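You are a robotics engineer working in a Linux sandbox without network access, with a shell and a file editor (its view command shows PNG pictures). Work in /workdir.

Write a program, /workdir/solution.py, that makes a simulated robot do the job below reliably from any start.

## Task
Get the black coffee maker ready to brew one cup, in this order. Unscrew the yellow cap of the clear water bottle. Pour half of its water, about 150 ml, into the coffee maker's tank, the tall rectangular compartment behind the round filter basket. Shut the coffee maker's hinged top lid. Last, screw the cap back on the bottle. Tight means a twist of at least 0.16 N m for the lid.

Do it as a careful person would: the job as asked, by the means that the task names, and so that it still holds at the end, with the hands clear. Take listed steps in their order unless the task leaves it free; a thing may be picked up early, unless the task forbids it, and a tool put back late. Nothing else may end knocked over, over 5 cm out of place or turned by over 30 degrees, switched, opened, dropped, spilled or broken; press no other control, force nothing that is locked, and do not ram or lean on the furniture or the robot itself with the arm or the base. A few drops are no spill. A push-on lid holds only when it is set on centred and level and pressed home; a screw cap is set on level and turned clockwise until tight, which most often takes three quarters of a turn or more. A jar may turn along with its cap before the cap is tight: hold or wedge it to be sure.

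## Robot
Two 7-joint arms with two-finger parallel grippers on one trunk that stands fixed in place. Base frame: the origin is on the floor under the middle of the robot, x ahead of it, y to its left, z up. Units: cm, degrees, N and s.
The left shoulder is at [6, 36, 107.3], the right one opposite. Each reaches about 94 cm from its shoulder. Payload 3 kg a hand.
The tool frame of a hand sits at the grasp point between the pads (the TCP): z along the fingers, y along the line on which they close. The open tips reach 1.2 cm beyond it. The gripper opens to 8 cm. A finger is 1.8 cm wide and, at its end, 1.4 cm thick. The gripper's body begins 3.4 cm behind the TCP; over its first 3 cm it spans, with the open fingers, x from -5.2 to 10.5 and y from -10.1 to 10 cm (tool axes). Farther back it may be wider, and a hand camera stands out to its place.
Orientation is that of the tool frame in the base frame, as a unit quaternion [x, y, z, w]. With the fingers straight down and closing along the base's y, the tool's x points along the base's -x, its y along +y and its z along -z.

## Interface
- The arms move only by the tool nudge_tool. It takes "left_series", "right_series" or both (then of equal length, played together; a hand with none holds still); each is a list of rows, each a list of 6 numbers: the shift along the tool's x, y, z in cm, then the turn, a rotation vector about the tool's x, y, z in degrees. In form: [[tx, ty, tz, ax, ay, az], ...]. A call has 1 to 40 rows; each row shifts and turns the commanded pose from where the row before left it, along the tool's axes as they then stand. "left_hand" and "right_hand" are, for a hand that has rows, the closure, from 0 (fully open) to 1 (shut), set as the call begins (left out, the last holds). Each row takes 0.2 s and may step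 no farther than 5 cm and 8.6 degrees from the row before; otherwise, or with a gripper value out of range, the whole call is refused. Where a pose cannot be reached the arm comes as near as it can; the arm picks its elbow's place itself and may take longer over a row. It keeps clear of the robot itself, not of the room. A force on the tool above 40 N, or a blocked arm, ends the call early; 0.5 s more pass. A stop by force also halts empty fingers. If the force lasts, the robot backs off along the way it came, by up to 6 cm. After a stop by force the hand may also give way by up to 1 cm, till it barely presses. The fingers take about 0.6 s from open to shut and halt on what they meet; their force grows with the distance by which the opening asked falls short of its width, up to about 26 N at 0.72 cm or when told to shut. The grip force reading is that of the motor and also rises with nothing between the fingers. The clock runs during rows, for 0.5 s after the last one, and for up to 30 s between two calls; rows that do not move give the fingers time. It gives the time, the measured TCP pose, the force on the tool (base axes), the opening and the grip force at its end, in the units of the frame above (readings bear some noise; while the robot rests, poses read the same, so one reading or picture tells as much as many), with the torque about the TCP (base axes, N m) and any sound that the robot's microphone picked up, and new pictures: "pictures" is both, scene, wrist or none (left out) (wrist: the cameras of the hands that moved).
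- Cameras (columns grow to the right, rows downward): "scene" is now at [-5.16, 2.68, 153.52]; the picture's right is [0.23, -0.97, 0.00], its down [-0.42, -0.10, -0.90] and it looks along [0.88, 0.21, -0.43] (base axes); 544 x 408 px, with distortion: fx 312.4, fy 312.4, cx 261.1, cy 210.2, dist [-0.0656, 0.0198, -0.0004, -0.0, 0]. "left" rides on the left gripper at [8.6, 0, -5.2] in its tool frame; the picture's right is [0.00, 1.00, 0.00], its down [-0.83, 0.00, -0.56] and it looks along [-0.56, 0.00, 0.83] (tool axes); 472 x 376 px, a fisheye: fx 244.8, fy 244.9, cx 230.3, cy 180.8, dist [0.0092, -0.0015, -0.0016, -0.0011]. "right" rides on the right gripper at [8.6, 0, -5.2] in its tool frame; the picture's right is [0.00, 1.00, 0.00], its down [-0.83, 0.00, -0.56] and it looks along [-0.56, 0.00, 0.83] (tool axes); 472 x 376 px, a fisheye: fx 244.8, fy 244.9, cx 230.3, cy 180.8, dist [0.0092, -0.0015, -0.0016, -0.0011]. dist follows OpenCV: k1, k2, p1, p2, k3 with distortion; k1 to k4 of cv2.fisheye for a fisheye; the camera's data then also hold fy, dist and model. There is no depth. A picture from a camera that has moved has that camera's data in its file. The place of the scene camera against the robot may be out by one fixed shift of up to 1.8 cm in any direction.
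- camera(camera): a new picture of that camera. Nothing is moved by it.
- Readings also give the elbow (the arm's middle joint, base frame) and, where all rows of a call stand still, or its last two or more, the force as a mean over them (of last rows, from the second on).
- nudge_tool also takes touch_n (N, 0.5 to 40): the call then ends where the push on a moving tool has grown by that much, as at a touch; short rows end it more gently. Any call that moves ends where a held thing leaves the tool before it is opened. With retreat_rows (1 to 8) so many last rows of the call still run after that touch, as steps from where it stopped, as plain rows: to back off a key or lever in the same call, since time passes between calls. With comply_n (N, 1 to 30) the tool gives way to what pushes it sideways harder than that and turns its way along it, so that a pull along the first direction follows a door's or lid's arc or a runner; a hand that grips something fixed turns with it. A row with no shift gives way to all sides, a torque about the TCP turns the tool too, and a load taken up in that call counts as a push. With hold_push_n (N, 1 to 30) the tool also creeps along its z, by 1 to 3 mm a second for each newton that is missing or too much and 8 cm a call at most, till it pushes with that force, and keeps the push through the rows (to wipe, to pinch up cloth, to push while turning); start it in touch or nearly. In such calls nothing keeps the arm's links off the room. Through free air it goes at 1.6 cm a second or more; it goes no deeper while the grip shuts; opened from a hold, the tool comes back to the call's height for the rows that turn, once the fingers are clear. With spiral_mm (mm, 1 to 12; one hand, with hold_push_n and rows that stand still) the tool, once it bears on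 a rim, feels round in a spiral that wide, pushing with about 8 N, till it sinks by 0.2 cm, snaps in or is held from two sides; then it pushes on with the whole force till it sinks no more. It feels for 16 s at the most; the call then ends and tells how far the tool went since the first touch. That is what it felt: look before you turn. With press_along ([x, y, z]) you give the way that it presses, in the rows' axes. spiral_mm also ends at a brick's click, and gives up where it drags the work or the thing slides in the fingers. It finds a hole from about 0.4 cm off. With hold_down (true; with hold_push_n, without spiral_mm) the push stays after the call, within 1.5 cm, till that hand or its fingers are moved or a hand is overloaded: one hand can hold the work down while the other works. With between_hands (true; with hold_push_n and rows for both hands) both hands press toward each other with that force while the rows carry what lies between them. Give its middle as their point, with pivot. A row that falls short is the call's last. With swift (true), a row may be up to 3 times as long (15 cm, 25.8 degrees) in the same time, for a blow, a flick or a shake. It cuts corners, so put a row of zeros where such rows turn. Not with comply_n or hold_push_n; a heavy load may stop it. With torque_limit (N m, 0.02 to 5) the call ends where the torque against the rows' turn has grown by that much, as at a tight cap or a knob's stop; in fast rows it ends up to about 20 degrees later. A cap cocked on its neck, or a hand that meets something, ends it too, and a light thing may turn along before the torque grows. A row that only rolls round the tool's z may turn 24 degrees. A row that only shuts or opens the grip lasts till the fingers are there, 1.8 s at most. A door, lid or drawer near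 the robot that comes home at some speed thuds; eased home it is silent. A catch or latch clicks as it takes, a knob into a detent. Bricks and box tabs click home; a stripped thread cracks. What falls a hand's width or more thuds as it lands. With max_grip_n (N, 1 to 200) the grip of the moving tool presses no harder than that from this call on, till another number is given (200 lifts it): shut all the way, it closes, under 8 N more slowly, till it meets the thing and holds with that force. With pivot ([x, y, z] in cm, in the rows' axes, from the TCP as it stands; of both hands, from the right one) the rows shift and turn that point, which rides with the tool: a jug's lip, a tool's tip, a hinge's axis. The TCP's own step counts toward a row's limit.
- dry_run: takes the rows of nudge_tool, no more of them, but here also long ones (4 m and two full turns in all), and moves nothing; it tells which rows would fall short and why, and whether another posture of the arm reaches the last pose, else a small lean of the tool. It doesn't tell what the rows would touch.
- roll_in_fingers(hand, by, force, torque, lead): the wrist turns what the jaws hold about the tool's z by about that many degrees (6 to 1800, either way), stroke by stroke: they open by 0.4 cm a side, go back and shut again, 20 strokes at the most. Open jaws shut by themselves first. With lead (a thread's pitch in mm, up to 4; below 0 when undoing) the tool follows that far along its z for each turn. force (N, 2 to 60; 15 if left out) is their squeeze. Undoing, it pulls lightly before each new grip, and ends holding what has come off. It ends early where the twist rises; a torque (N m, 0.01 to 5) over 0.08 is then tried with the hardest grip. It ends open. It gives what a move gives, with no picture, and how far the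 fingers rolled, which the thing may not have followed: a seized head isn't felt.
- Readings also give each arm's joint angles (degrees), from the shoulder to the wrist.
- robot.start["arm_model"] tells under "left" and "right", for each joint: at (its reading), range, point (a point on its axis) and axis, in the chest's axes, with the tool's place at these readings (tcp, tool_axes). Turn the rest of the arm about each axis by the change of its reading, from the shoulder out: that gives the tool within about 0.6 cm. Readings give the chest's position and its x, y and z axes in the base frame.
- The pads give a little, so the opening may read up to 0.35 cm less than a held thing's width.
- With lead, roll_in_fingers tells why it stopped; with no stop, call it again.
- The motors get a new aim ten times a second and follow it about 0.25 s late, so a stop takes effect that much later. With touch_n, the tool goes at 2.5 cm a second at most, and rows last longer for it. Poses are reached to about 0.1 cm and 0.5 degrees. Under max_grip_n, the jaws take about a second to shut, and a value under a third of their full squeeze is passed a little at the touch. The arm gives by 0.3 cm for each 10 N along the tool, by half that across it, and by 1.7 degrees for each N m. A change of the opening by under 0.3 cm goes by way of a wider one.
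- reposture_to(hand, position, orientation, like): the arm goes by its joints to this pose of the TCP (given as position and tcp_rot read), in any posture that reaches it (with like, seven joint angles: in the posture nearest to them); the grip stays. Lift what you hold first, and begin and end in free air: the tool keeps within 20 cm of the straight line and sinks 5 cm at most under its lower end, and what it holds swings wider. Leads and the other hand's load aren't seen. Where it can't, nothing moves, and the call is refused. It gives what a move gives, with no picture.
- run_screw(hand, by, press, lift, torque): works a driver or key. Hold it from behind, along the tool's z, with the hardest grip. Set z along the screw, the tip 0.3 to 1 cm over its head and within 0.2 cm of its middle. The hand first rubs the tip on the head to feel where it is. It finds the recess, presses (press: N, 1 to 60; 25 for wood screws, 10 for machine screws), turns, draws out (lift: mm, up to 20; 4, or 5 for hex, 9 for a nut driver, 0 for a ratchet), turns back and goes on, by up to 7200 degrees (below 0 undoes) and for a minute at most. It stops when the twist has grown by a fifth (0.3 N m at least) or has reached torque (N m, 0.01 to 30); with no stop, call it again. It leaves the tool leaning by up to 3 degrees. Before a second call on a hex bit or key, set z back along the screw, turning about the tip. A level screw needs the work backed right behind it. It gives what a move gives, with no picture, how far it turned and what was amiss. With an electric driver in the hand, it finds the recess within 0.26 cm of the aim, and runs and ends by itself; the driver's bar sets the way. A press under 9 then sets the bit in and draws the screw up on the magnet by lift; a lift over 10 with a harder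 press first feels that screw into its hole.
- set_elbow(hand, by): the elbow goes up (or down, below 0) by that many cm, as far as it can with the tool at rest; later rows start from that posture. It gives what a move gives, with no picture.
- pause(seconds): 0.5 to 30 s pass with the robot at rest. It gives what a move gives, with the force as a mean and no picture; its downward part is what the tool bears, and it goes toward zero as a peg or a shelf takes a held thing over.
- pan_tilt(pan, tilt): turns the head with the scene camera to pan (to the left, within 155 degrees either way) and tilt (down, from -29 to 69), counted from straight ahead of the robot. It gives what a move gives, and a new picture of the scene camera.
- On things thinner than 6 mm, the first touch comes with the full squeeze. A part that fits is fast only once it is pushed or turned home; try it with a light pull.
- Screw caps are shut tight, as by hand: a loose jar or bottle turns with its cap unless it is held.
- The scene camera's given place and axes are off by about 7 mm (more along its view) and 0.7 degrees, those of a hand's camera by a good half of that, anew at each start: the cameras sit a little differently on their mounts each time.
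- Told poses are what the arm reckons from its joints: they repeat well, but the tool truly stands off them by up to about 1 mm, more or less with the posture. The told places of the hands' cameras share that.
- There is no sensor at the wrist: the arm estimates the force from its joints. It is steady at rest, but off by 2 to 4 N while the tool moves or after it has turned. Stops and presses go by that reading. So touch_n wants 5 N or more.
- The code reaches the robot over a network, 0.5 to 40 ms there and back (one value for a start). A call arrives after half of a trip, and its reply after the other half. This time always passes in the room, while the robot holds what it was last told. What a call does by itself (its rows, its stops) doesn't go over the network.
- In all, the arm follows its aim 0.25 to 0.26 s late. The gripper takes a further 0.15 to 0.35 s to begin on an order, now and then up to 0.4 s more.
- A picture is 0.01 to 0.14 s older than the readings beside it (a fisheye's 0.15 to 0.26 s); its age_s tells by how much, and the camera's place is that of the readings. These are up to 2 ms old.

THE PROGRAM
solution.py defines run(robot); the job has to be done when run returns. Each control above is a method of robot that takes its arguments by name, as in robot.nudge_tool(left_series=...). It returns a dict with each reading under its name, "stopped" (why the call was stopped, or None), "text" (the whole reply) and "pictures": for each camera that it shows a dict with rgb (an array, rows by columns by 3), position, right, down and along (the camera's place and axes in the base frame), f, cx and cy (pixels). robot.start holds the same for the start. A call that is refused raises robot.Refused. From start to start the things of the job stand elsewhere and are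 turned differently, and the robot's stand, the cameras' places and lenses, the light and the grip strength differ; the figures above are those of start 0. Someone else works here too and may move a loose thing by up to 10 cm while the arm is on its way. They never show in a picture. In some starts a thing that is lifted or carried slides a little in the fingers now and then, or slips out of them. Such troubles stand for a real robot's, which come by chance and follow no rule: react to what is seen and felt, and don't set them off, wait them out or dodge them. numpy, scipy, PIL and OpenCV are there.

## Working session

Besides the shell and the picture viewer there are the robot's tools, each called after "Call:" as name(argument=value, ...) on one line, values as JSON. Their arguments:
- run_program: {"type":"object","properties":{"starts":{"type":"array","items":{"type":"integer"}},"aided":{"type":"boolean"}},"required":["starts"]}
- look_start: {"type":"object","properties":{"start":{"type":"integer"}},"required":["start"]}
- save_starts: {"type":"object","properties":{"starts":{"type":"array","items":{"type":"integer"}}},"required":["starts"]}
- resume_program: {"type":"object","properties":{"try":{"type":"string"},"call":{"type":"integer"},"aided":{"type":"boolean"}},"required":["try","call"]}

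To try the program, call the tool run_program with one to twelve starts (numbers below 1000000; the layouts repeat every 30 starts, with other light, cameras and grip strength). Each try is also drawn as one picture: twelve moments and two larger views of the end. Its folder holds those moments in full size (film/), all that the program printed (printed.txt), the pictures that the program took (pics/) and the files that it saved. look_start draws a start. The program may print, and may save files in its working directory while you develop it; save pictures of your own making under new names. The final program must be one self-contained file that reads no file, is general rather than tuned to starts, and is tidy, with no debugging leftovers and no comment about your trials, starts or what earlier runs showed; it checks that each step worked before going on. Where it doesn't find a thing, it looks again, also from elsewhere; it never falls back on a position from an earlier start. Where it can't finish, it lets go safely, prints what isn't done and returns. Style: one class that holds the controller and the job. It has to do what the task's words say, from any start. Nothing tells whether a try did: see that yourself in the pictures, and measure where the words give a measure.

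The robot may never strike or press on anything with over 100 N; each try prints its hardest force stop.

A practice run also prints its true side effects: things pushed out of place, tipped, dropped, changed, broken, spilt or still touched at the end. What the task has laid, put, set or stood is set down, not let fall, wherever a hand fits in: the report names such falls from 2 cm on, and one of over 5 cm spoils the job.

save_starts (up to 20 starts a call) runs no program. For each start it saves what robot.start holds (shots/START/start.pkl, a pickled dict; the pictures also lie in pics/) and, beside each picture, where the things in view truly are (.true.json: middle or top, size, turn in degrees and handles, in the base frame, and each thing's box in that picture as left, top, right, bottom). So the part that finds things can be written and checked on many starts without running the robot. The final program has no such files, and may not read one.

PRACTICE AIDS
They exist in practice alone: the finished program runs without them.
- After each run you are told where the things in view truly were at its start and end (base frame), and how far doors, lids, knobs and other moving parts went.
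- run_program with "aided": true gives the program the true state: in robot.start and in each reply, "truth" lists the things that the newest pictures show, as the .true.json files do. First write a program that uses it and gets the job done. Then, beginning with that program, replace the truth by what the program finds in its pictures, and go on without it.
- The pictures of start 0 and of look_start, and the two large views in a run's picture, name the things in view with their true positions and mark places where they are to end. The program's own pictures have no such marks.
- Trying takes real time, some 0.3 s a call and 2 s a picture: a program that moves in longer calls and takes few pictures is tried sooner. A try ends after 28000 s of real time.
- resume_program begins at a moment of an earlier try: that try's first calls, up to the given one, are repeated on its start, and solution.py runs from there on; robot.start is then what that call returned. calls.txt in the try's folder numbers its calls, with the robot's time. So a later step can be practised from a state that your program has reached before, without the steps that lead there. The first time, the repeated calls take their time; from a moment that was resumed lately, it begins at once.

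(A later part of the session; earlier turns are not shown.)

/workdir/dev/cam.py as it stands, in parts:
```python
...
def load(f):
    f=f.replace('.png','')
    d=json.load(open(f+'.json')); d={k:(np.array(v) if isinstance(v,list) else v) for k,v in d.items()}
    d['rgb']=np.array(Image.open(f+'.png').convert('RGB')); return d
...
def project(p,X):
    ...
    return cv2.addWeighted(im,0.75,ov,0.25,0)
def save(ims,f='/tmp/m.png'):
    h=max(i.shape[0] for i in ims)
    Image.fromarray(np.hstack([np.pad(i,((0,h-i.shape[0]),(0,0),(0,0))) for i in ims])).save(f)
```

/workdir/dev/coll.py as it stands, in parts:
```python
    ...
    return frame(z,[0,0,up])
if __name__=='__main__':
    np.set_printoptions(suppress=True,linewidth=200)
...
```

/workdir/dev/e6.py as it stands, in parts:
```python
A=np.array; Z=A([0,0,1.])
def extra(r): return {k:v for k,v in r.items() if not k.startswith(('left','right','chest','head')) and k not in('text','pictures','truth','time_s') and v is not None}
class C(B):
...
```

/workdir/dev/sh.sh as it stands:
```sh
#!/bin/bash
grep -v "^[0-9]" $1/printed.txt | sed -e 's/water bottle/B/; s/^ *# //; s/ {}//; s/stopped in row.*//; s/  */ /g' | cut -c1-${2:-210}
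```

```bash
cd /workdir; python3 dev/an.py runs/008_start{2,5,15}
```

```text
== runs/008_start2
8 grip t 15.6  B [ 0.83 -0.07  0.48] dtilt -0 gap 6.19 F 36 {}
14 unscrew t 54.9  C [ 0.08 -0.06  0.58] dtilt -0 gap 3.10 F 21 {'stopped': 'it has come off its thread and is still held', 'fingers rolled': '-280.0'}
21 capdown t 96.1  {'stopped': 'stopped in row 37 (left hand): the force on the tool changed by as much as was asked; the commanded pose now l'}
34 lid2 t 143.0  {'stopped': 'stopped in row 16 (left hand): the force on the tool changed by as much as was asked; the commanded pose now l'}
40 work2 t 162.4  B [0.94 0.09 0.4 ] dtilt 23 gap 6.26 F 36 C [-0.04 -0.02  0.75] dtilt 0 gap 3.08 F 36 {'stopped': 'stopped in row 18 (right hand): the force on the tool passed its limit at 45 N (the readings are from after th'}
45 screw t 193.6  B [0.97 0.09 0.6 ] dtilt 13 gap 6.28 F 36 {'stopped': 'the grip shut on nothing', 'heard': 'thud, thud', 'fingers rolled': '160.0'}
46 screw t 195.5  B [0.86 0.03 0.53] dtilt 17 gap 6.35 F 36 {}
49 end t 202.9  B [0.99 0.07 0.53] dtilt 17 gap 6.28 F 36 {}
50 end t 205.2  {'stopped': 'stopped in row 9 (right hand): the force on the tool changed by as much as was asked; the commanded pose now l'}
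== runs/008_start5
8 grip t 14.7  B [ 0.86 -0.08  0.6 ] dtilt 0 gap 6.17 F 43 {}
9 lift t 16.4  B [ 2.34 -0.06  0.94] dtilt -0 gap 6.17 F 44 {}
10 work t 19.5  B [ 2.44 -0.1   0.51] dtilt 7 gap 6.14 F 43 {}
14 unscrew t 66.8  C [-0.04  0.06  0.51] dtilt -0 gap 3.10 F 23 {'stopped': 'it has come off its thread and is still held', 'fingers rolled': '-460.0'}
16 gauge0 t 73.1  B [ 2.38 -0.09  0.49] dtilt 10 gap 6.14 F 42 {}
17 capdown t 74.4  C [-0.01  0.03  0.56] dtilt 6 gap 3.07 F 42 {}
18 capdown t 83.0  C [ 0.01 -0.02  0.5 ] dtilt 6 gap 3.07 F 42 {}
19 capdown t 91.5  C [-0.02  0.07  0.52] dtilt 8 gap 3.07 F 42 {}
20 capdown t 100.0  C [-0.    0.01  0.54] dtilt 7 gap 3.07 F 42 {}
21 capdown t 107.4  C [-0.02 -0.    0.5 ] dtilt 7 gap 3.07 F 42 {'stopped': 'stopped in row 34 (left hand): the force on the tool changed by as much as was asked; the commanded pose now l'}
32 lid0 t 146.2  B [ 2.72 -0.09  0.57] dtilt 9 gap 6.14 F 43 {}
34 lid2 t 155.8  {'stopped': 'stopped in row 17 (left hand): the force on the tool changed by as much as was asked; the commanded pose now l', 'heard': 'thud'}
38 cappick t 169.4  C [-0.03  0.03  0.73] dtilt -0 gap 3.04 F 43 {}
40 work2 t 175.2  B [1.93 0.32 1.21] dtilt 17 gap 6.57 F 37 C [ 0.07 -0.01  0.95] dtilt -0 gap 3.00 F 42 {'stopped': 'stopped in row 19 (right hand): the force on the tool passed its limit at 46 N (the readings are from after th'}
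41 neck t 176.4  B [2.04 0.35 1.35] dtilt 14 gap 6.50 F 42 {}
45 screw t 209.2  B [2.04 0.31 1.08] dtilt 9 gap 6.50 F 42 C [ -2.51 -16.73  18.59] dtilt -10 gap 0.00 F 17 {'stopped': 'the grip shut on nothing', 'heard': 'thud', 'fingers rolled': '200.0'}
49 end t 221.7  B [2.07 0.32 1.15] dtilt 18 gap 6.50 F 42 {}
50 end t 222.9  {'stopped': 'stopped in row 3 (right hand): the force on the tool changed by as much as was asked; the commanded pose now l'}
== runs/008_start15
8 grip t 14.7  B [0.9  0.12 0.51] dtilt 1 gap 6.24 F 42 {}
11 caplook t 24.4  B [1.04 0.25 0.53] dtilt 1 gap 6.16 F 38 {}
14 unscrew t 52.5  C [-0.02 -0.04  0.54] dtilt 1 gap 3.08 F 24 {'stopped': 'it has come off its thread and is still held', 'fingers rolled': '-280.0'}
16 gauge0 t 58.8  B [0.96 0.09 0.62] dtilt 1 gap 6.16 F 38 {}
20 capdown t 85.6  C [-0.04 -0.04  0.62] dtilt 3 gap 3.05 F 40 {}
21 capdown t 93.8  {'stopped': 'stopped in row 36 (left hand): the force on the tool changed by as much as was asked; the commanded pose now l'}
34 lid2 t 141.8  {'stopped': 'stopped in row 18 (left hand): the force on the tool changed by as much as was asked; the commanded pose now l', 'heard': 'thud'}
39 capup t 158.0  C [ 0.03 -0.01  0.8 ] dtilt 0 gap 3.05 F 42 {}
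40 work2 t 162.1  B [1.13 0.26 0.45] dtilt 24 gap 6.27 F 42 {'stopped': 'stopped in row 18 (right hand): the force on the tool passed its limit at 44 N (the readings are from after th'}
42 neck t 165.8  B [1.22 0.27 0.56] dtilt 20 gap 6.19 F 41 {}
45 screw t 194.8  B [1.14 0.2  0.92] dtilt 5 gap 6.16 F 39 {'stopped': 'the grip shut on nothing', 'heard': 'thud, thud, thud', 'fingers rolled': '190.0'}
46 screw t 196.5  B [1.22 0.21 0.94] dtilt 7 gap 6.16 F 39 {}
50 end t 206.1  {'stopped': 'stopped in row 7 (right hand): the force on the tool changed by as much as was asked; the commanded pose now l'}
```

```bash
cd /workdir; for s in 007_start4 007_start11 008_start{1,3,10,13,14,0,8,18,19}; do echo == $s; bash dev/sh.sh runs/$s 400 | grep -E "^(13|14|38|39|41) |height" | sed -e 's/top -*[0-9.]*//; s/inhand/in/g' | cut -c1-260; done
```

```text
== 007_start4
13 oncap | B [52.1, -7.3, 102.9] tilt 10 yaw -22.0 in [ 0.86 -0.03 0.47] | lid [50.8, -6.0, 113.1] tilt 10 yaw -22.0 in [-0.03 0.04 0.66] 
14 unscrew | B [52.1, -7.2, 102.9] tilt 10 yaw -21.0 in [0.84 0.01 0.56] | lid [50.7, -5.9, 113.9] tilt 9 yaw -111.0 in [-0.07 0.01 0.61]  {'stopped': 'it has come off its thread and is still held', 'fingers rolled': -270.0, 'strokes': 3}
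38 seat | B [52.1, -7.3, 102.8] tilt 10 yaw -21.0 in [ 0.86 -0. 0.5 ] | lid [50.7, -5.9, 114.0] tilt 10 yaw 159.0 in [-0.07 0.01 0.66]  {'stopped': "
height 0.9615097078929713
39 screw | B [52.1, -7.3, 102.9] tilt 10 yaw -21.0 in [ 0.78 -0.02 0.5 ] | lid [50.8, -6.1, 113.1] tilt 10 yaw 68.0 in [-0.01 0.07 1.2 ]  {'stopped': 'the twist at the wrist rose to the torque asked for', 'fingers rolled': 441.0, 'strokes': 5}
height 0.5743936788661401
41 screw | B [52.1, -7.3, 102.9] tilt 10 yaw -21.0 in [ 0.78 -0.02 0.49] | lid [50.7, -6.1, 113.1] tilt 10 yaw 68.0 in [-0.02 -0. 6.18] 
== 007_start11
13 oncap | B [57.1, -12.2, 102.9] tilt 10 yaw -77.0 in [0.92 0.02 0.56] | lid [55.8, -10.9, 113.1] tilt 10 yaw -77.0 in [ 0.02 -0. 0.68] 
14 unscrew | B [57.1, -12.2, 102.9] tilt 10 yaw -77.0 in [0.92 0.02 0.56] | lid [55.8, -10.9, 113.9] tilt 9 yaw -156.0 in [-0.02 -0.03 0.66]  {'stopped': 'it has come off its thread and is still held', 'fingers rolled': -280.0, 'strokes': 3}
38 seat | B [57.2, -12.2, 102.3] tilt 9 yaw -77.0 in [1.36 0.07 0.75] | lid [55.8, -10.8, 113.4] tilt 9 yaw 109.0 in [0. 0.03 0.71]  {'stopped': "
height 0.8743358382231381
39 screw | B [57.2, -12.3, 102.3] tilt 10 yaw -77.0 in [1.39 0.03 0.66] | lid [55.9, -11.0, 112.5] tilt 10 yaw 8.0 in [ 0.13 -0. 1.2 ]  {'stopped': 'the twist at the wrist rose to the torque asked for', 'fingers rolled': 450.0, 'strokes': 5}
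height 0.445482362417082
41 screw | B [57.2, -12.3, 102.3] tilt 10 yaw -77.0 in [1.38 0.03 0.67] | lid [55.9, -11.0, 112.5] tilt 10 yaw 8.0 in [0.09 0.01 6.2 ] 
== 008_start1
13 oncap | B [57.0, -7.3, 102.9] tilt 10 yaw 120.0 in [0.93 0.01 0.48] | lid [55.6, -6.1, 113.1] tilt 10 yaw 120.0 in [-0.03 -0.01 0.63] 
14 unscrew | B [57.0, -7.3, 102.9] tilt 10 yaw 120.0 in [ 0.94 -0. 0.47] | lid [55.6, -6.0, 113.9] tilt 9 yaw 40.0 in [-0.15 -0. 0.54]  {'stopped': 'it has come off its thread and is still held', 'fingers rolled': -280.0, 'strokes': 3}
38 seat | B [57.0, -7.3, 102.7] tilt 10 yaw 120.0 in [0.9 0.05 0.53] | lid [55.6, -6.1, 113.2] tilt 10 yaw -64.0 in [ 0.05 -0.01 0.63] 
height 0.27679003388779605
39 screw | B [57.0, -7.3, 102.8] tilt 10 yaw 120.0 in [0.93 0.05 0.53] | lid [55.7, -6.1, 113.0] tilt 10 yaw 26.0 in [0.16 0.01 0.71]  {'stopped': 'the twist at the wrist rose to the torque asked for', 'fingers rolled': 277.0, 'strokes': 4}
height 0.1474302103511643
41 screw | B [57.0, -7.3, 102.8] tilt 10 yaw 120.0 in [0.94 0.04 0.53] | lid [55.7, -6.1, 113.0] tilt 10 yaw 26.0 in [ 0.03 -0.02 5.68] 
== 008_start3
13 oncap | B [57.1, -12.2, 102.9] tilt 10 yaw 83.0 in [ 0.8 -0.1 0.55] | lid [55.7, -11.0, 113.1] tilt 10 yaw 83.0 in [-0.02 -0.06 0.61] 
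14 unscrew | B [57.1, -12.2, 102.9] tilt 10 yaw 83.0 in [ 0.8 -0.09 0.55] | lid [55.6, -10.8, 113.8] tilt 10 yaw 4.0 in [ 0.01 -0.03 0.72]  {'stopped': 'it has come off its thread and is still held', 'fingers rolled': -280.0, 'strokes': 3}
38 seat | B [57.2, -12.1, 102.7] tilt 11 yaw 89.0 in [ 0.82 -0.01 0.87] | lid [55.9, -10.7, 113.8] tilt 10 yaw -95.0 in [ 0.01 -0.02 0.89]  {'stopped': "
height 0.8742659774739481
39 screw | B [57.2, -12.1, 102.7] tilt 10 yaw 89.0 in [ 0.8 -0.02 0.86] | lid [56.0, -10.7, 112.9] tilt 10 yaw 164.0 in [ 0.03 -0.04 1.23]  {'stopped': 'the twist at the wrist rose to the torque asked for', 'fingers rolled': 450.0, 'strokes': 5}
height 0.31393745550868646
41 screw | B [57.2, -12.1, 102.7] tilt 10 yaw 89.0 in [ 0.81 -0.03 0.85] | lid [56.0, -10.7, 112.9] tilt 10 yaw 164.0 in [-0.06 0.02 6.29] 
== 008_start10
13 oncap | B [52.1, -12.0, 103.0] tilt 10 yaw -102.0 in [0.81 0.01 0.55] | lid [50.9, -10.7, 113.2] tilt 10 yaw -102.0 in [0.06 0.02 0.66] 
14 unscrew | B [52.1, -12.0, 102.9] tilt 10 yaw -102.0 in [0.86 0.03 0.56] | lid [50.9, -10.6, 113.9] tilt 10 yaw 179.0 in [-0.07 -0.02 0.71]  {'stopped': 'it has come off its thread and is still held', 'fingers rolled': -280.0, 'strokes': 3}
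38 seat | B [52.2, -12.3, 102.8] tilt 10 yaw -102.0 in [ 0.86 -0. 0.54] | lid [50.9, -10.9, 113.9] tilt 10 yaw 78.0 in [-0.01 0.06 0.72]  {'stopped': "
height 0.8557406438009998
39 screw | B [52.2, -12.3, 102.8] tilt 10 yaw -102.0 in [ 0.82 -0. 0.55] | lid [51.0, -11.0, 113.0] tilt 10 yaw -22.0 in [ 0. -0.04 1.17]  {'stopped': 'the twist at the wrist rose to the torque asked for', 'fingers rolled': 450.0, 'strokes': 5}
height 0.3944559532854338
41 screw | B [52.2, -12.3, 102.8] tilt 10 yaw -102.0 in [ 0.82 -0.01 0.54] | lid [51.0, -11.0, 113.0] tilt 10 yaw -22.0 in [-0.07 -0.08 6.23] 
== 008_start13
13 oncap | B [57.1, -12.0, 102.9] tilt 9 yaw -65.0 in [ 0.94 -0.04 0.48] | lid [55.9, -10.9, 113.1] tilt 9 yaw -65.0 in [ 0.02 -0.05 0.65] 
14 unscrew | B [57.1, -12.0, 102.9] tilt 10 yaw -65.0 in [ 0.94 -0.02 0.48] | lid [55.7, -10.8, 113.9] tilt 10 yaw -145.0 in [ 0.17 -0.01 0.64]  {'stopped': 'it has come off its thread and is still held', 'fingers rolled': -280.0, 'strokes': 3}
38 seat | B [57.2, -12.1, 102.6] tilt 10 yaw -60.0 in [ 0.98 -0.04 0.53] | lid [55.9, -10.8, 113.8] tilt 10 yaw 110.0 in [-0.1 0.01 0.94]  {'stopped': "
height 0.8384800482910529
39 screw | B [57.2, -12.1, 102.7] tilt 10 yaw -60.0 in [ 0.91 -0.04 0.54] | lid [55.9, -10.8, 112.9] tilt 10 yaw -173.0 in [ 0. -0.02 1.56]  {'stopped': 'the twist at the wrist rose to the torque asked for', 'fingers rolled': 626.0, 'strokes': 6}
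height 0.5688648813219249
41 screw | B [57.2, -12.1, 102.7] tilt 10 yaw -60.0 in [ 0.92 -0.04 0.54] | lid [55.9, -10.8, 112.9] tilt 10 yaw -173.0 in [-0.01 -0.04 6.55] 
== 008_start14
13 oncap | B [52.0, -7.3, 102.8] tilt 10 yaw -86.0 in [0.82 0.02 0.54] | lid [50.7, -6.1, 113.0] tilt 10 yaw -86.0 in [-0.05 -0.1 0.68] 
14 unscrew | B [52.0, -7.3, 102.9] tilt 10 yaw -86.0 in [0.84 0.02 0.49] | lid [50.6, -6.0, 114.0] tilt 10 yaw 3.0 in [0. 0.03 0.63]  {'stopped': 'it has come off its thread and is still held', 'fingers rolled': -450.0, 'strokes': 4}
38 seat | B [52.1, -7.2, 102.8] tilt 10 yaw -86.0 in [ 0.75 -0.02 0.61] | lid [50.6, -5.9, 113.9] tilt 10 yaw -88.0 in [-0.04 -0.01 0.68]  {'stopped': "
height 0.8300739923957968
39 screw | B [52.0, -7.3, 102.8] tilt 9 yaw -89.0 in [ 0.8 -0. 0.51] | lid [50.7, -6.2, 113.0] tilt 9 yaw 179.0 in [-0.2 -0.08 1.17]  {'stopped': 'the twist at the wrist rose to the torque asked for', 'fingers rolled': 440.0, 'strokes': 5}
height 0.381828949550265
41 screw | B [52.0, -7.3, 102.8] tilt 9 yaw -89.0 in [ 0.81 -0.01 0.5 ] | lid [50.7, -6.2, 113.0] tilt 9 yaw 179.0 in [-0.1 -0.11 6.18] 
== 008_start0
13 oncap | B [57.1, -12.3, 102.7] tilt 10 yaw -165.0 in [ 1.08 -0.03 0.6 ] | lid [55.8, -11.1, 112.9] tilt 10 yaw -165.0 in [0.01 0.07 0.66] 
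14 unscrew | B [57.1, -12.3, 102.7] tilt 10 yaw -165.0 in [ 1.08 -0.03 0.59] | lid [55.7, -11.1, 113.6] tilt 11 yaw 114.0 in [-0.07 -0.04 0.75]  {'stopped': 'it has come off its thread and is still held', 'fingers rolled': -280.0, 'strokes': 3}
38 seat | B [57.2, -12.5, 102.3] tilt 14 yaw -169.0 in [ 1.75 -0.04 0.49] | lid [55.9, -11.1, 113.4] tilt 10 yaw 14.0 in [0.02 0.01 0.74]  {'stopped': "
height 0.9615374742473206
39 screw | B [57.2, -12.5, 102.3] tilt 16 yaw -172.0 in [ 1.71 -0.03 0.48]  {'stopped': 'the grip shut on nothing', 'heard': 'thud, thud, thud', 'fingers rolled': 190.0, 'strokes': 2}
height 0.8742245410851984
41 screw | B [57.2, -12.5, 102.3] tilt 16 yaw -172.0 in [ 1.71 -0.04 0.48] 
== 008_start8
13 oncap | B [57.1, -12.3, 103.0] tilt 10 yaw 49.0 in [ 0.82 -0.05 0.49] | lid [55.7, -11.1, 113.2] tilt 10 yaw 49.0 in [-0.04 0.07 0.63] 
14 unscrew | B [57.1, -12.3, 102.9] tilt 10 yaw 49.0 in [ 0.88 -0.03 0.48] | lid [55.7, -11.0, 114.0] tilt 10 yaw -31.0 in [ 0.06 -0.01 0.59]  {'stopped': 'it has come off its thread and is still held', 'fingers rolled': -280.0, 'strokes': 3}
38 seat | B [57.1, -12.2, 102.7] tilt 9 yaw 50.0 in [0.86 0.04 0.53] | lid [55.7, -10.9, 113.8] tilt 10 yaw -122.0 in [ 0.04 -0.03 1.02]  {'stopped': "
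height 0.8300340037276768
39 screw | B [57.1, -12.2, 102.7] tilt 9 yaw 50.0 in [0.88 0.05 0.54]  {'stopped': 'the grip shut on nothing', 'heard': 'thud, thud, thud', 'fingers rolled': 190.0, 'strokes': 2}
height 0.5237897606025202
41 screw | B [57.1, -12.2, 102.7] tilt 9 yaw 50.0 in [0.89 0.05 0.53] 
== 008_start18
13 oncap | B [57.1, -7.3, 102.9] tilt 10 yaw 155.0 in [ 0.92 -0.09 0.54] | lid [55.7, -6.1, 113.1] tilt 10 yaw 155.0 in [0.03 0.06 0.68] 
14 unscrew | B [57.1, -7.3, 102.9] tilt 10 yaw 155.0 in [ 0.93 -0.09 0.53] | lid [55.6, -6.1, 113.9] tilt 11 yaw 64.0 in [-0.04 0.01 0.63]  {'stopped': 'it has come off its thread and is still held', 'fingers rolled': -270.0, 'strokes': 3}
38 seat | B [57.2, -7.1, 102.7] tilt 9 yaw 150.0 in [ 0.88 -0.04 0.72] | lid [55.8, -5.8, 113.8] tilt 10 yaw -26.0 in [0.02 0.01 0.78]  {'stopped': "
height 0.8435092975870753
39 screw | B [57.2, -7.1, 102.7] tilt 9 yaw 150.0 in [ 0.84 -0.03 0.74] | lid [56.7, 0.3, 92.0] tilt 180 yaw -159.0  {'stopped': 'the grip shut on nothing', 'heard': 'thud', 'fingers rolled': 190.0, 'strokes': 2}
height 0.6787548794534001
41 screw | B [57.2, -7.1, 102.7] tilt 9 yaw 150.0 in [ 0.85 -0.05 0.72] | lid [56.7, 0.3, 92.0] tilt 180 yaw -159.0 
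== 008_start19
13 oncap | B [57.0, -7.2, 103.0] tilt 10 yaw -85.0 in [ 0.8 -0.02 0.59] | lid [55.6, -6.1, 113.2] tilt 10 yaw -85.0 in [ 0.06 -0.01 0.55] 
14 unscrew | B [57.0, -7.3, 103.0] tilt 10 yaw -85.0 in [ 0.9 -0.04 0.54] | lid [55.5, -6.1, 114.2] tilt 10 yaw 5.0 in [ 0.02 -0.04 0.63]  {'stopped': 'it has come off its thread and is still held', 'fingers rolled': -450.0, 'strokes': 4}
38 seat | B [57.0, -7.3, 102.8] tilt 10 yaw -86.0 in [0.87 0. 0.59] | lid [55.4, -6.0, 113.9] tilt 10 yaw -87.0 in [-0.03 -0.02 0.69]  {'stopped': "
height 0.8789883678701091
39 screw | B [57.0, -7.1, 102.9] tilt 14 yaw -89.0 in [0.68 0.03 0.74]  {'stopped': 'the grip shut on nothing', 'heard': 'thud, thud', 'fingers rolled': 295.0, 'strokes': 3}
height 0.2624920976975222
41 screw | B [57.0, -7.1, 102.9] tilt 14 yaw -89.0 in [0.68 0.03 0.73] 
```

```bash
cd /workdir; grep -E "^(1[1-9]|2[0-6]|3[5-9]|4[0-2]) " runs/008_start2/printed.txt | sed -e 's/F \[.*gap/gap/' | cut -c1-200
```

```text
11 go err 0.21 0.19 t 25.8 left [55.3, -15.14, 118.42] gap 7.99 0.1 q [36.8, 22.8, 12.2, 73.9, -5.4, 73.8, 2.5] stop None
12 go err 0.11 0.11 t 28.7 left [55.1, -15.15, 118.65] gap 7.99 0.0 q [43.7, 22.2, 3.2, 74.1, -1.2, 73.7, 80.7] stop None
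13 go err 0.06 0.25 t 32.6 left [55.69, -15.78, 113.71] gap 7.99 0.0 q [38.5, 23.9, 9.8, 79.0, -4.6, 67.4, 2.3] stop None
14  t 54.9 left [55.64, -15.73, 114.46] gap 3.1 21.4 q [46.4, 24.0, -0.3, 77.1, 0.2, 69.5, 100.2] stop it has come off its thread and is still held
15 go err 0.05 0.11 t 56.6 left [55.11, -15.22, 118.4] gap 3.08 35.0 q [46.3, 22.9, -0.2, 73.2, 0.2, 74.7, 100.2] stop None
16 go err 0.11 0.16 t 61.1 right [80.75, -17.23, 104.41] gap 6.19 36.1 q [-15.9, 40.4, 24.2, 86.0, 78.8, 61.0, -122.0] stop None
17 go err 22.25 1.83 t 62.2 left [58.02, -18.08, 115.84] gap 3.08 35.0 q [46.0, 49.6, 0.6, 30.3, -0.5, 98.8, 92.5] stop None
21 go err 0.40 0.14 t 96.1 left [58.14, -18.27, 92.59] gap 3.08 34.9 q [45.7, 46.1, 0.8, 70.7, -0.7, 63.4, 91.4] stop stopped in row 37 (left hand): the force on the tool changed by as much as was ask
22 still t 97.8 left [58.11, -18.26, 92.61] gap 7.96 0.1 q [45.5, 46.2, 0.9, 70.5, -0.5, 63.6, 91.2] stop None
23 go err 0.06 0.18 t 99.0 left [58.4, -18.44, 98.41] gap 7.96 0.1 q [45.7, 43.9, 0.7, 65.9, -0.6, 70.3, 91.3] stop None
24 go err 46.12 67.17 t 100.5 left [58.38, -18.51, 113.28] gap 7.96 0.0 q [46.0, 52.6, 0.7, 28.5, -0.6, 98.9, 91.1] stop None
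25 go err 11.11 49.55 t 101.7 right [81.18, -16.73, 108.84] gap 6.19 35.8 q [-15.6, 33.7, 26.0, 90.6, 86.4, 51.4, -121.6] stop None
26 go err 17.04 82.28 t 102.4 right [81.19, -16.7, 108.86] gap 6.19 35.6 q [-15.6, 33.7, 26.0, 90.6, 86.4, 51.4, -121.6] stop None
35 go err 0.16 0.12 t 145.3 left [42.93, 2.15, 133.45] gap 0.0 26.1 q [72.0, -22.7, -16.1, 110.4, -33.6, 74.4, 60.4] stop None
36 go err 17.47 3.06 t 148.5 left [57.47, -17.87, 115.83] gap 7.96 0.0 q [51.9, 54.4, -22.3, 22.8, 18.6, 104.1, 85.2] stop None
37 go err 0.09 0.24 t 154.0 left [58.09, -18.33, 92.83] gap 7.96 0.0 q [57.9, 47.4, -17.4, 70.1, 14.0, 64.7, 84.6] stop None
38 still t 156.9 left [58.07, -18.33, 92.8] gap 3.08 36.3 q [57.9, 47.4, -17.4, 70.3, 14.0, 64.6, 84.6] stop None
39 go err 10.51 15.10 t 158.4 left [58.04, -18.29, 108.52] gap 3.08 35.8 q [55.6, 43.6, -17.4, 53.1, 11.8, 85.0, 86.7] stop None
40 go err 7.03 11.67 t 162.4 right [60.2, -23.52, 104.2] gap 6.26 35.6 q [-28.9, 3.8, 25.4, 135.4, 95.7, 67.6, -138.7] stop stopped in row 18 (right hand): the force on the tool passed its limit at 45
41 still t 163.2 left [56.94, -18.44, 108.76] gap 3.08 35.7 q [56.8, 41.8, -17.4, 55.7, 11.2, 84.6, 86.3] stop None
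42 go err 0.19 0.37 t 166.3 left [55.32, -15.13, 118.14] gap 3.08 36.0 q [50.0, 22.5, -5.1, 74.4, 1.9, 73.2, -0.9] stop None
```

```bash
cd /workdir; cat > dev/an2.py <<'E'
import pickle,sys,numpy as np
for d in sys.argv[1:]:
    L=pickle.load(open(d+'/log.pkl','rb')); last={}; o=''
    for r in L:
        for t in r.get('truth',[]):
            n=t['name']; c=np.array(t['centre'])
            free = n in('coffee maker','coffee pot') or (n=='water bottle' and r['n']<8) or (n=='lid' and r['tag'] in('away','pour0','pour1','pour2','gauge1','lid0','lid1','lid2','lid3','capfind'))
            if n in last and free and np.linalg.norm(c-last[n])>0.25: o+=' | %s n%d %s %s'%(n,r['n'],r['tag'],np.round(c-last[n],1))
            last[n]=c
    T={t['name']:t['centre'] for t in L[0]['truth']}
    print(d,T.get('coffee maker'),T.get('water bottle'),o)
E
python3 dev/an2.py runs/00[78]*
```

```text
runs/007_start11 [70.9, 7.0, 106.6] [83.2, -6.6, 102.0] 
runs/007_start4 [65.9, 12.0, 106.6] [55.1, -9.0, 102.0] 
runs/008_start0 [70.9, 7.0, 106.6] [82.0, -9.4, 102.0] 
runs/008_start1 [70.9, 12.0, 106.6] [78.8, -22.0, 102.0] 
runs/008_start10 [65.9, 7.0, 106.6] [86.3, -16.4, 102.0] 
runs/008_start13 [70.9, 7.0, 106.6] [80.5, -13.7, 102.0] 
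runs/008_start14 [65.9, 12.0, 106.6] [75.9, -9.1, 102.0] 
runs/008_start15 [75.9, 7.0, 106.6] [84.0, -27.7, 102.0] 
runs/008_start18 [70.9, 12.0, 106.6] [58.7, -8.0, 102.0] 
runs/008_start19 [70.9, 12.0, 106.6] [84.6, -9.6, 102.0] 
runs/008_start2 [70.9, 2.0, 106.6] [85.2, -24.8, 102.0] 
runs/008_start3 [70.9, 7.0, 106.6] [83.7, -26.8, 102.0] 
runs/008_start5 [70.9, 2.0, 106.6] [58.1, -30.3, 102.0] 
runs/008_start8 [70.9, 7.0, 106.6] [60.8, -21.9, 102.0] 
```

View /workdir/runs/008_start1/film.png

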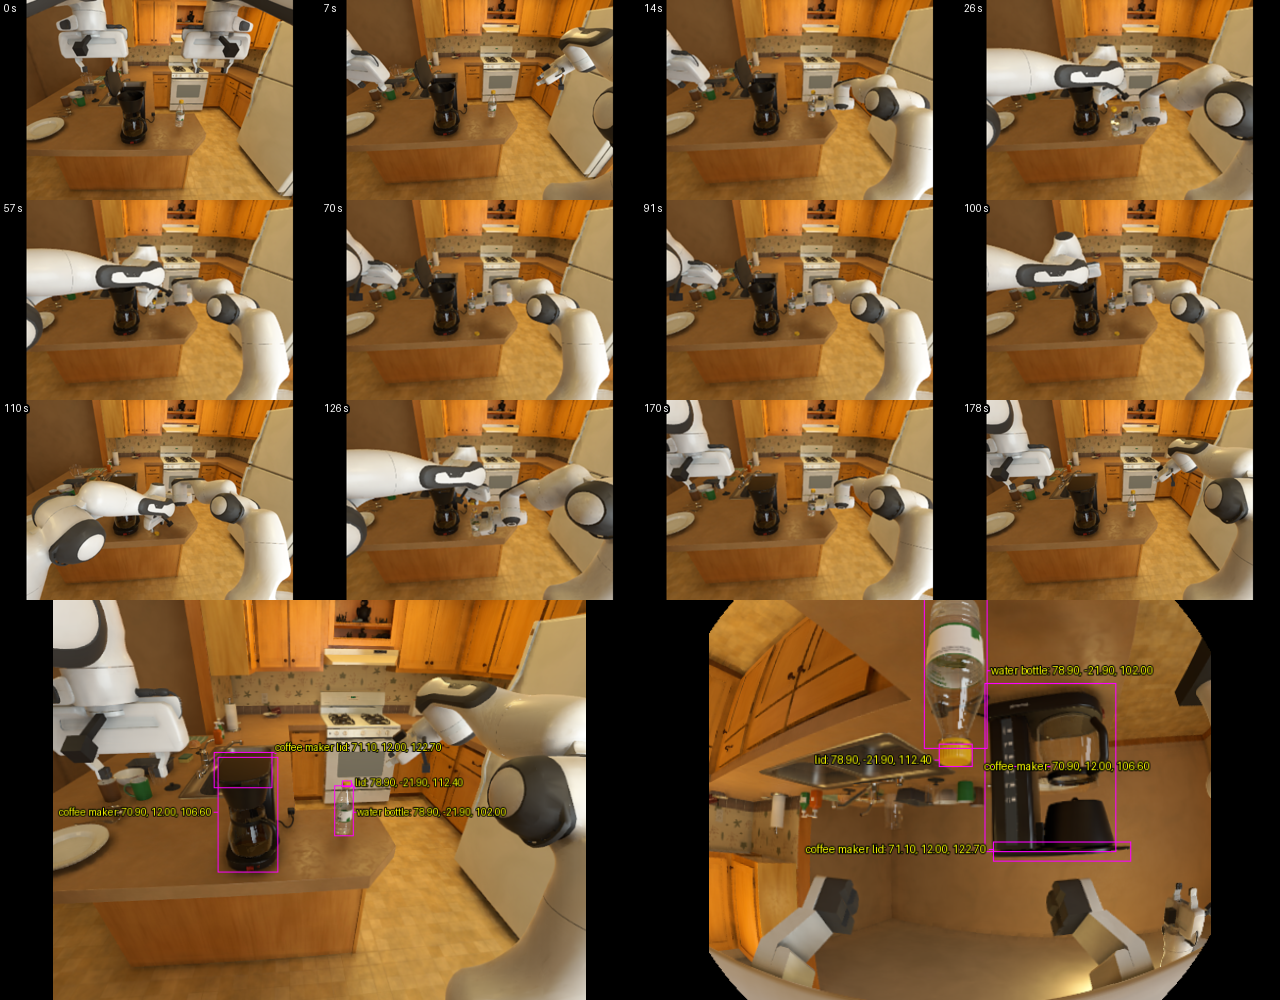

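```bash
cd /workdir; cat > dev/lg.py <<'E'
import pickle,sys,numpy as np,cv2
from PIL import Image
def pic(p):
    return {k:(np.array(v) if isinstance(v,list) else v) for k,v in p.items()}
def logs(d): return pickle.load(open('/workdir/runs/'+d+'/log.pkl','rb'))
def get(L,tag,cam): return [(r,pic(r['pictures'][cam])) for r in L if r['tag']==tag and cam in r.get('pictures',{})]
def tile(ims,cols,out='/tmp/m.png',scale=1.0,gamma=1.0,names=None):
    o=[]
    for i,a in enumerate(ims):
        if a.ndim==2: a=np.dstack([a]*3)
        a=(255*(np.clip(a,0,255)/255.)**gamma).astype('uint8')
        a=cv2.resize(a,None,fx=scale,fy=scale,interpolation=cv2.INTER_AREA if scale<1 else cv2.INTER_CUBIC)
        if names: cv2.putText(a,str(names[i]),(3,12),0,0.42,(0,255,255),1)
        o.append(a)
    h=max(a.shape[0] for a in o); w=max(a.shape[1] for a in o)
    W=np.zeros((h*((len(o)+cols-1)//cols),w*cols,3),'uint8')
    for i,a in enumerate(o): W[i//cols*h:i//cols*h+a.shape[0],i%cols*w:i%cols*w+a.shape[1]]=a
    Image.fromarray(W).save(out)
RUNS=['007_start4','007_start11']+['008_start%d'%i for i in (0,1,2,3,5,8,10,13,14,15,18,19)]
E
cd dev; python3 -c "
from lg import *
ims=[];n=[]
for d in ['008_start1','008_start5','008_start18']:
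    L=logs(d)
    for t in ['look','above','pre','in']:
        ims.append(get(L,t,'right')[-1][1]['rgb']); n.append(d+t)
print({k:v for k,v in get(L,'in','right')[0][1].items() if k!='rgb'})
tile(ims,4,names=n,gamma=0.8)
"
```

```text
{'position': array([ 57.92, -14.92,  95.33]), 'right': array([-0.9923,  0.1239,  0.002 ]), 'down': array([-0.0491, -0.408 ,  0.9117]), 'along': array([0.1138, 0.9046, 0.4109]), 'f': 244.8, 'cx': 230.3, 'cy': 180.8, 'fy': 244.9, 'dist': array([ 0.0092, -0.0015, -0.0016, -0.0011]), 'model': 'fisheye', 'age_s': 0.221}
```

View /tmp/m.png

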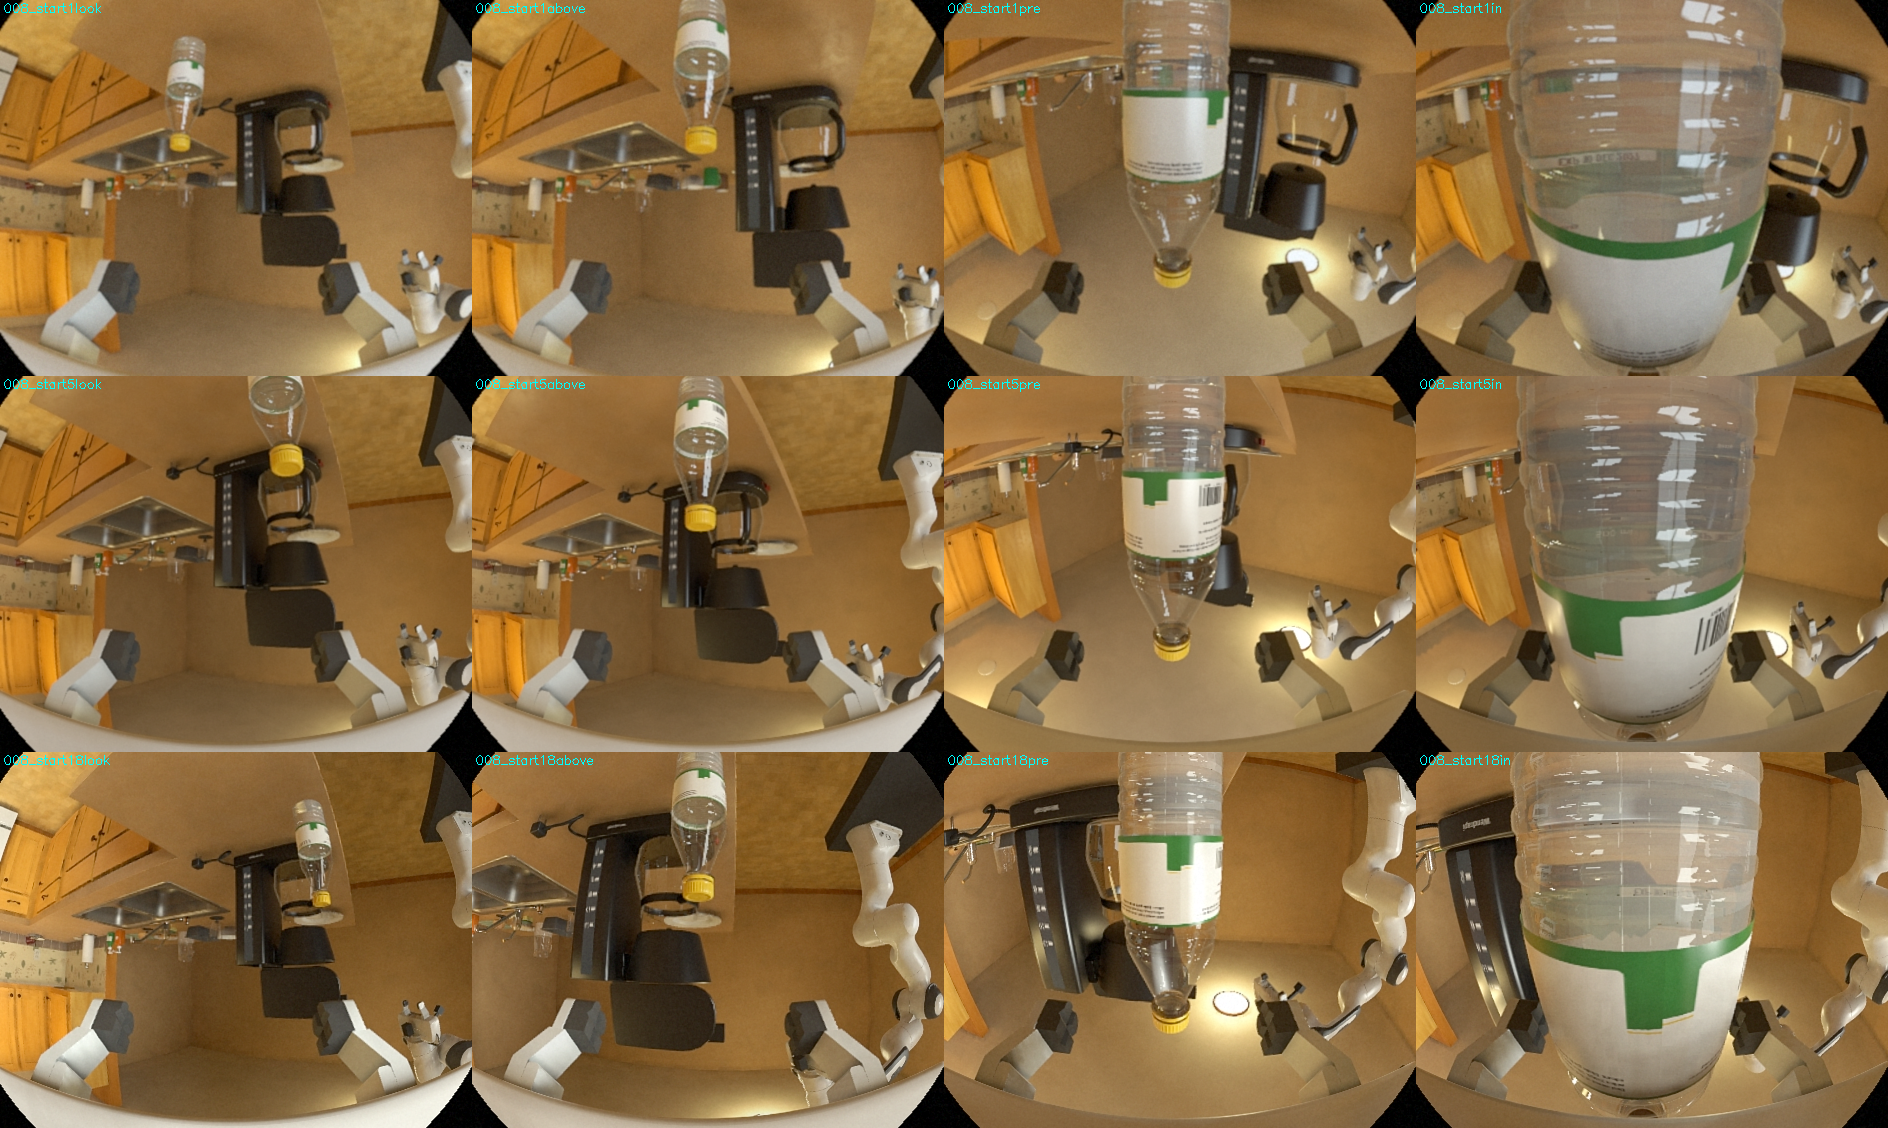

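```bash
cd /workdir/dev; python3 -c "
from lg import *
ims=[];n=[]
for i in range(0,12):
    S=pickle.load(open('../shots/%d/start.pkl'%i,'rb'))
    h=['left','right'][i%2]
    p=S['pictures'][h]; ims.append(p['rgb'][220:376,20:450]); n.append('%d %s'%(i,h))
    print(i,h,p['f'],p['cx'],p['cy'],S[h+'_tcp_rot'],S[h+'_position'],S[h+'_finger_gap'])
tile(ims,3,names=n,scale=1.4)
"
```

```text
0 left 244.8 230.3 180.8 [0.0, 1.0, 0.0, 0.0] [31.71, 11.14, 144.18] 8.01
1 right 244.8 230.3 180.8 [0.001, 1.0, 0.0, -0.001] [36.07, -19.68, 144.08] 8.0
2 left 244.8 230.3 180.8 [0.0, 1.0, 0.0, 0.0] [32.35, 9.15, 144.11] 7.99
3 right 244.8 230.3 180.8 [0.0, 1.0, 0.0, -0.001] [37.97, -15.59, 144.13] 7.99
4 left 244.8 230.3 180.8 [0.0, 1.0, 0.0, 0.0] [28.45, 17.83, 147.58] 7.99
5 right 244.8 230.3 180.8 [0.0, 1.0, -0.001, 0.0] [36.3, -19.08, 144.16] 7.99
6 left 244.8 230.3 180.8 [0.0, 1.0, 0.0, 0.0] [37.17, 17.46, 144.16] 7.99
7 right 244.8 230.3 180.8 [0.001, 1.0, 0.0, 0.0] [31.26, -12.3, 147.91] 8.02
8 left 244.8 230.3 180.8 [0.0, 1.0, 0.0, 0.0] [32.08, 10.0, 144.14] 7.99
9 right 244.8 230.3 180.8 [-0.001, 1.0, -0.001, 0.0] [36.14, -19.42, 144.13] 8.0
10 left 244.8 230.3 180.8 [0.0, 1.0, 0.001, 0.0] [30.95, 12.97, 147.27] 7.99
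11 right 244.8 230.3 180.8 [0.0, 1.0, 0.002, 0.0] [37.19, -17.5, 144.15] 8.0
```

View /tmp/m.png

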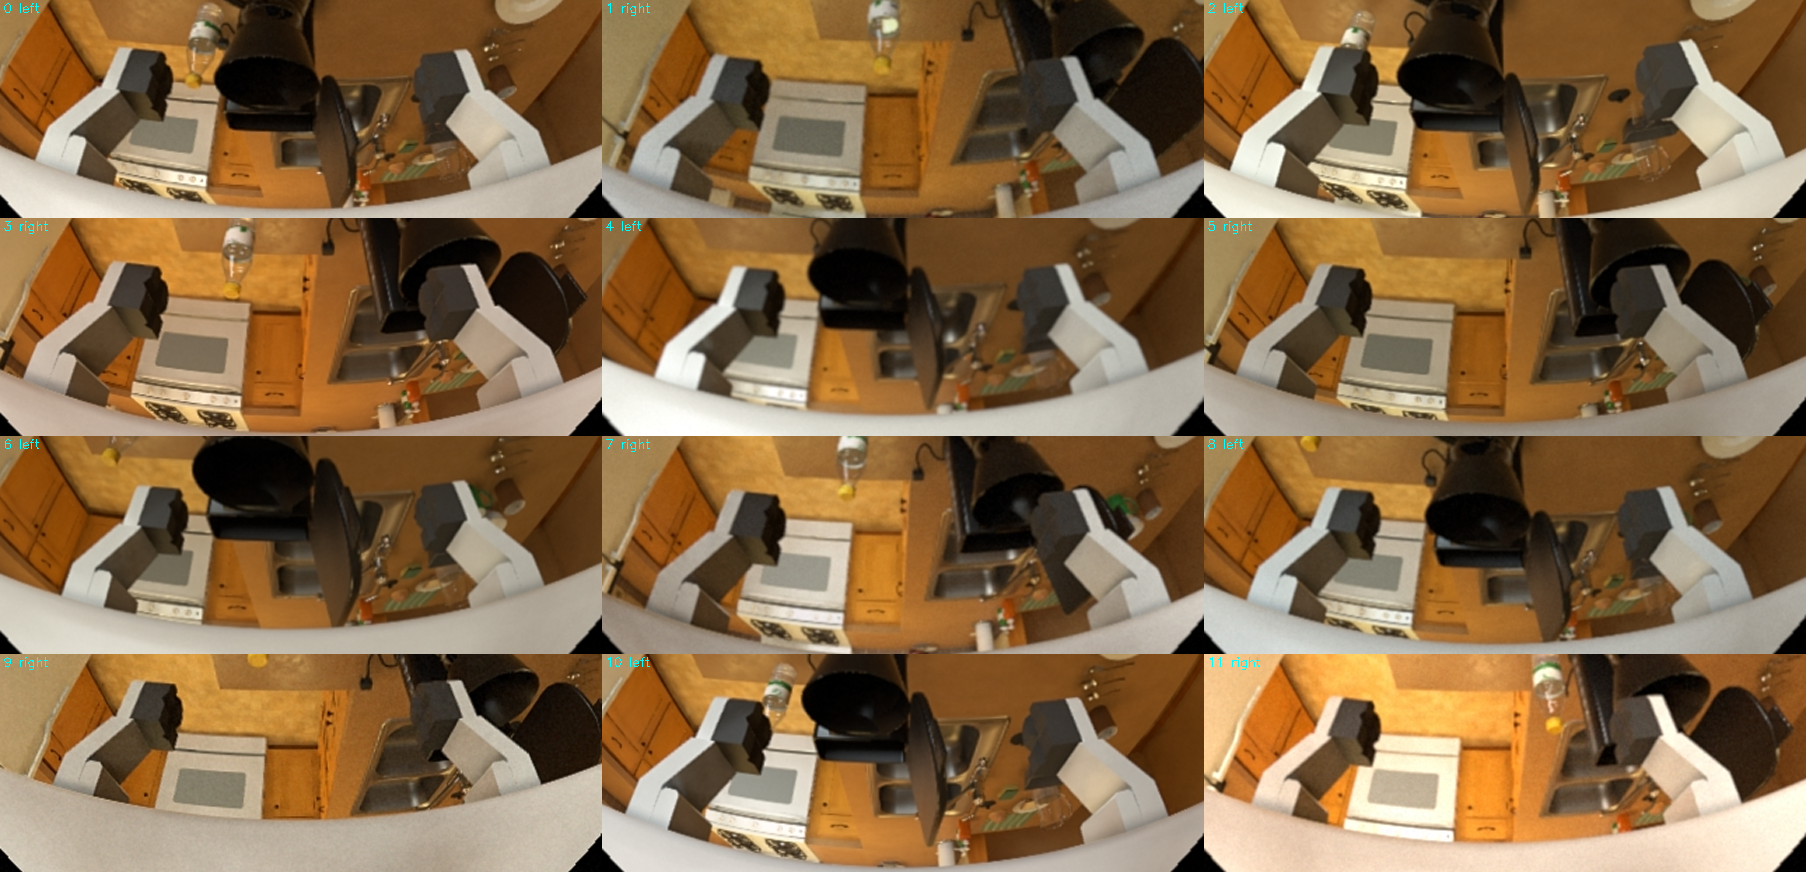

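```bash
cd /workdir/dev; cat > fing.py <<'E'
from lg import *
from cam import project
from scipy.spatial.transform import Rotation as Ro
from scipy.optimize import minimize
V=[]
for i in range(20):
    S=pickle.load(open('../shots/%d/start.pkl'%i,'rb'))
    for h in ('left','right'):
        p=pic(S['pictures'][h]); R=Ro.from_quat(S[h+'_tcp_rot']).as_matrix(); t=np.array(S[h+'_position'])
        q=dict(p,position=R.T@(p['position']-t),right=R.T@p['right'],down=R.T@p['down'],along=R.T@p['along']); V.append(q)
def rectf(q,o,s=20):
    Y,Z=np.meshgrid(np.arange(-8,8.001,1/s),np.arange(2,-4.001,-1/s))
    uv=project(q,np.dstack([0*Y+0.9,Y,Z])-o).astype('float32')
    return cv2.remap(q['rgb'],uv[...,0],uv[...,1],cv2.INTER_LINEAR).astype('float32')
if __name__=='__main__':
    print(np.mean([q['position'] for q in V],0),np.std([q['position'] for q in V],0),np.mean([q['along'] for q in V],0)*100)
    O=np.zeros((40,3))
    Y,Z=np.meshgrid(np.arange(-8,8.001,.1),np.arange(2,-4.001,-.1)); M=(abs(Y)>4.6)&(Z>-3)
    def feat(q,o,sg):
        b=np.log(rectf(q,o,10)[...,2]+20); b=cv2.GaussianBlur(b,(0,0),sg)-cv2.GaussianBlur(b,(0,0),sg*3); b=b[M]; return (b-b.mean())/b.std()
    for sg in (3,2,1,1):
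        T=np.mean([feat(q,o,sg) for q,o in zip(V,O)],0)
        for i,q in enumerate(V):
            O[i]=minimize(lambda o:-(feat(q,o,sg)*T).mean(),O[i],method='Nelder-Mead',options=dict(initial_simplex=O[i]+np.r_[np.zeros((1,3)),np.eye(3)*.2],xatol=.01,fatol=1e-3)).x
        O-=O.mean(0)
    print(O.std(0),abs(O).max(0)); np.save('/tmp/O.npy',O)
    T=np.mean([rectf(q,o,100) for q,o in zip(V,O)],0); T=np.ascontiguousarray((255*(T/255)**.7).astype('uint8'))
    for y in range(-8,9): cv2.line(T,((y+8)*100,0),((y+8)*100,600),(0,255,255),1); cv2.putText(T,str(y),((y+8)*100,12),0,.5,(255,0,0))
    for z in range(-4,3): cv2.line(T,(0,(2-z)*100),(1600,(2-z)*100),(0,255,255),1); cv2.putText(T,str(z),(0,(2-z)*100),0,.5,(255,0,0))
    tile([T],1)
E
python3 fing.py
```

```text
[ 8.65  0.   -5.15] [0.05 0.04 0.03] [-56.24   0.03  82.69]
[0.31 0.25 0.43] [0.71 0.59 1.08]
```

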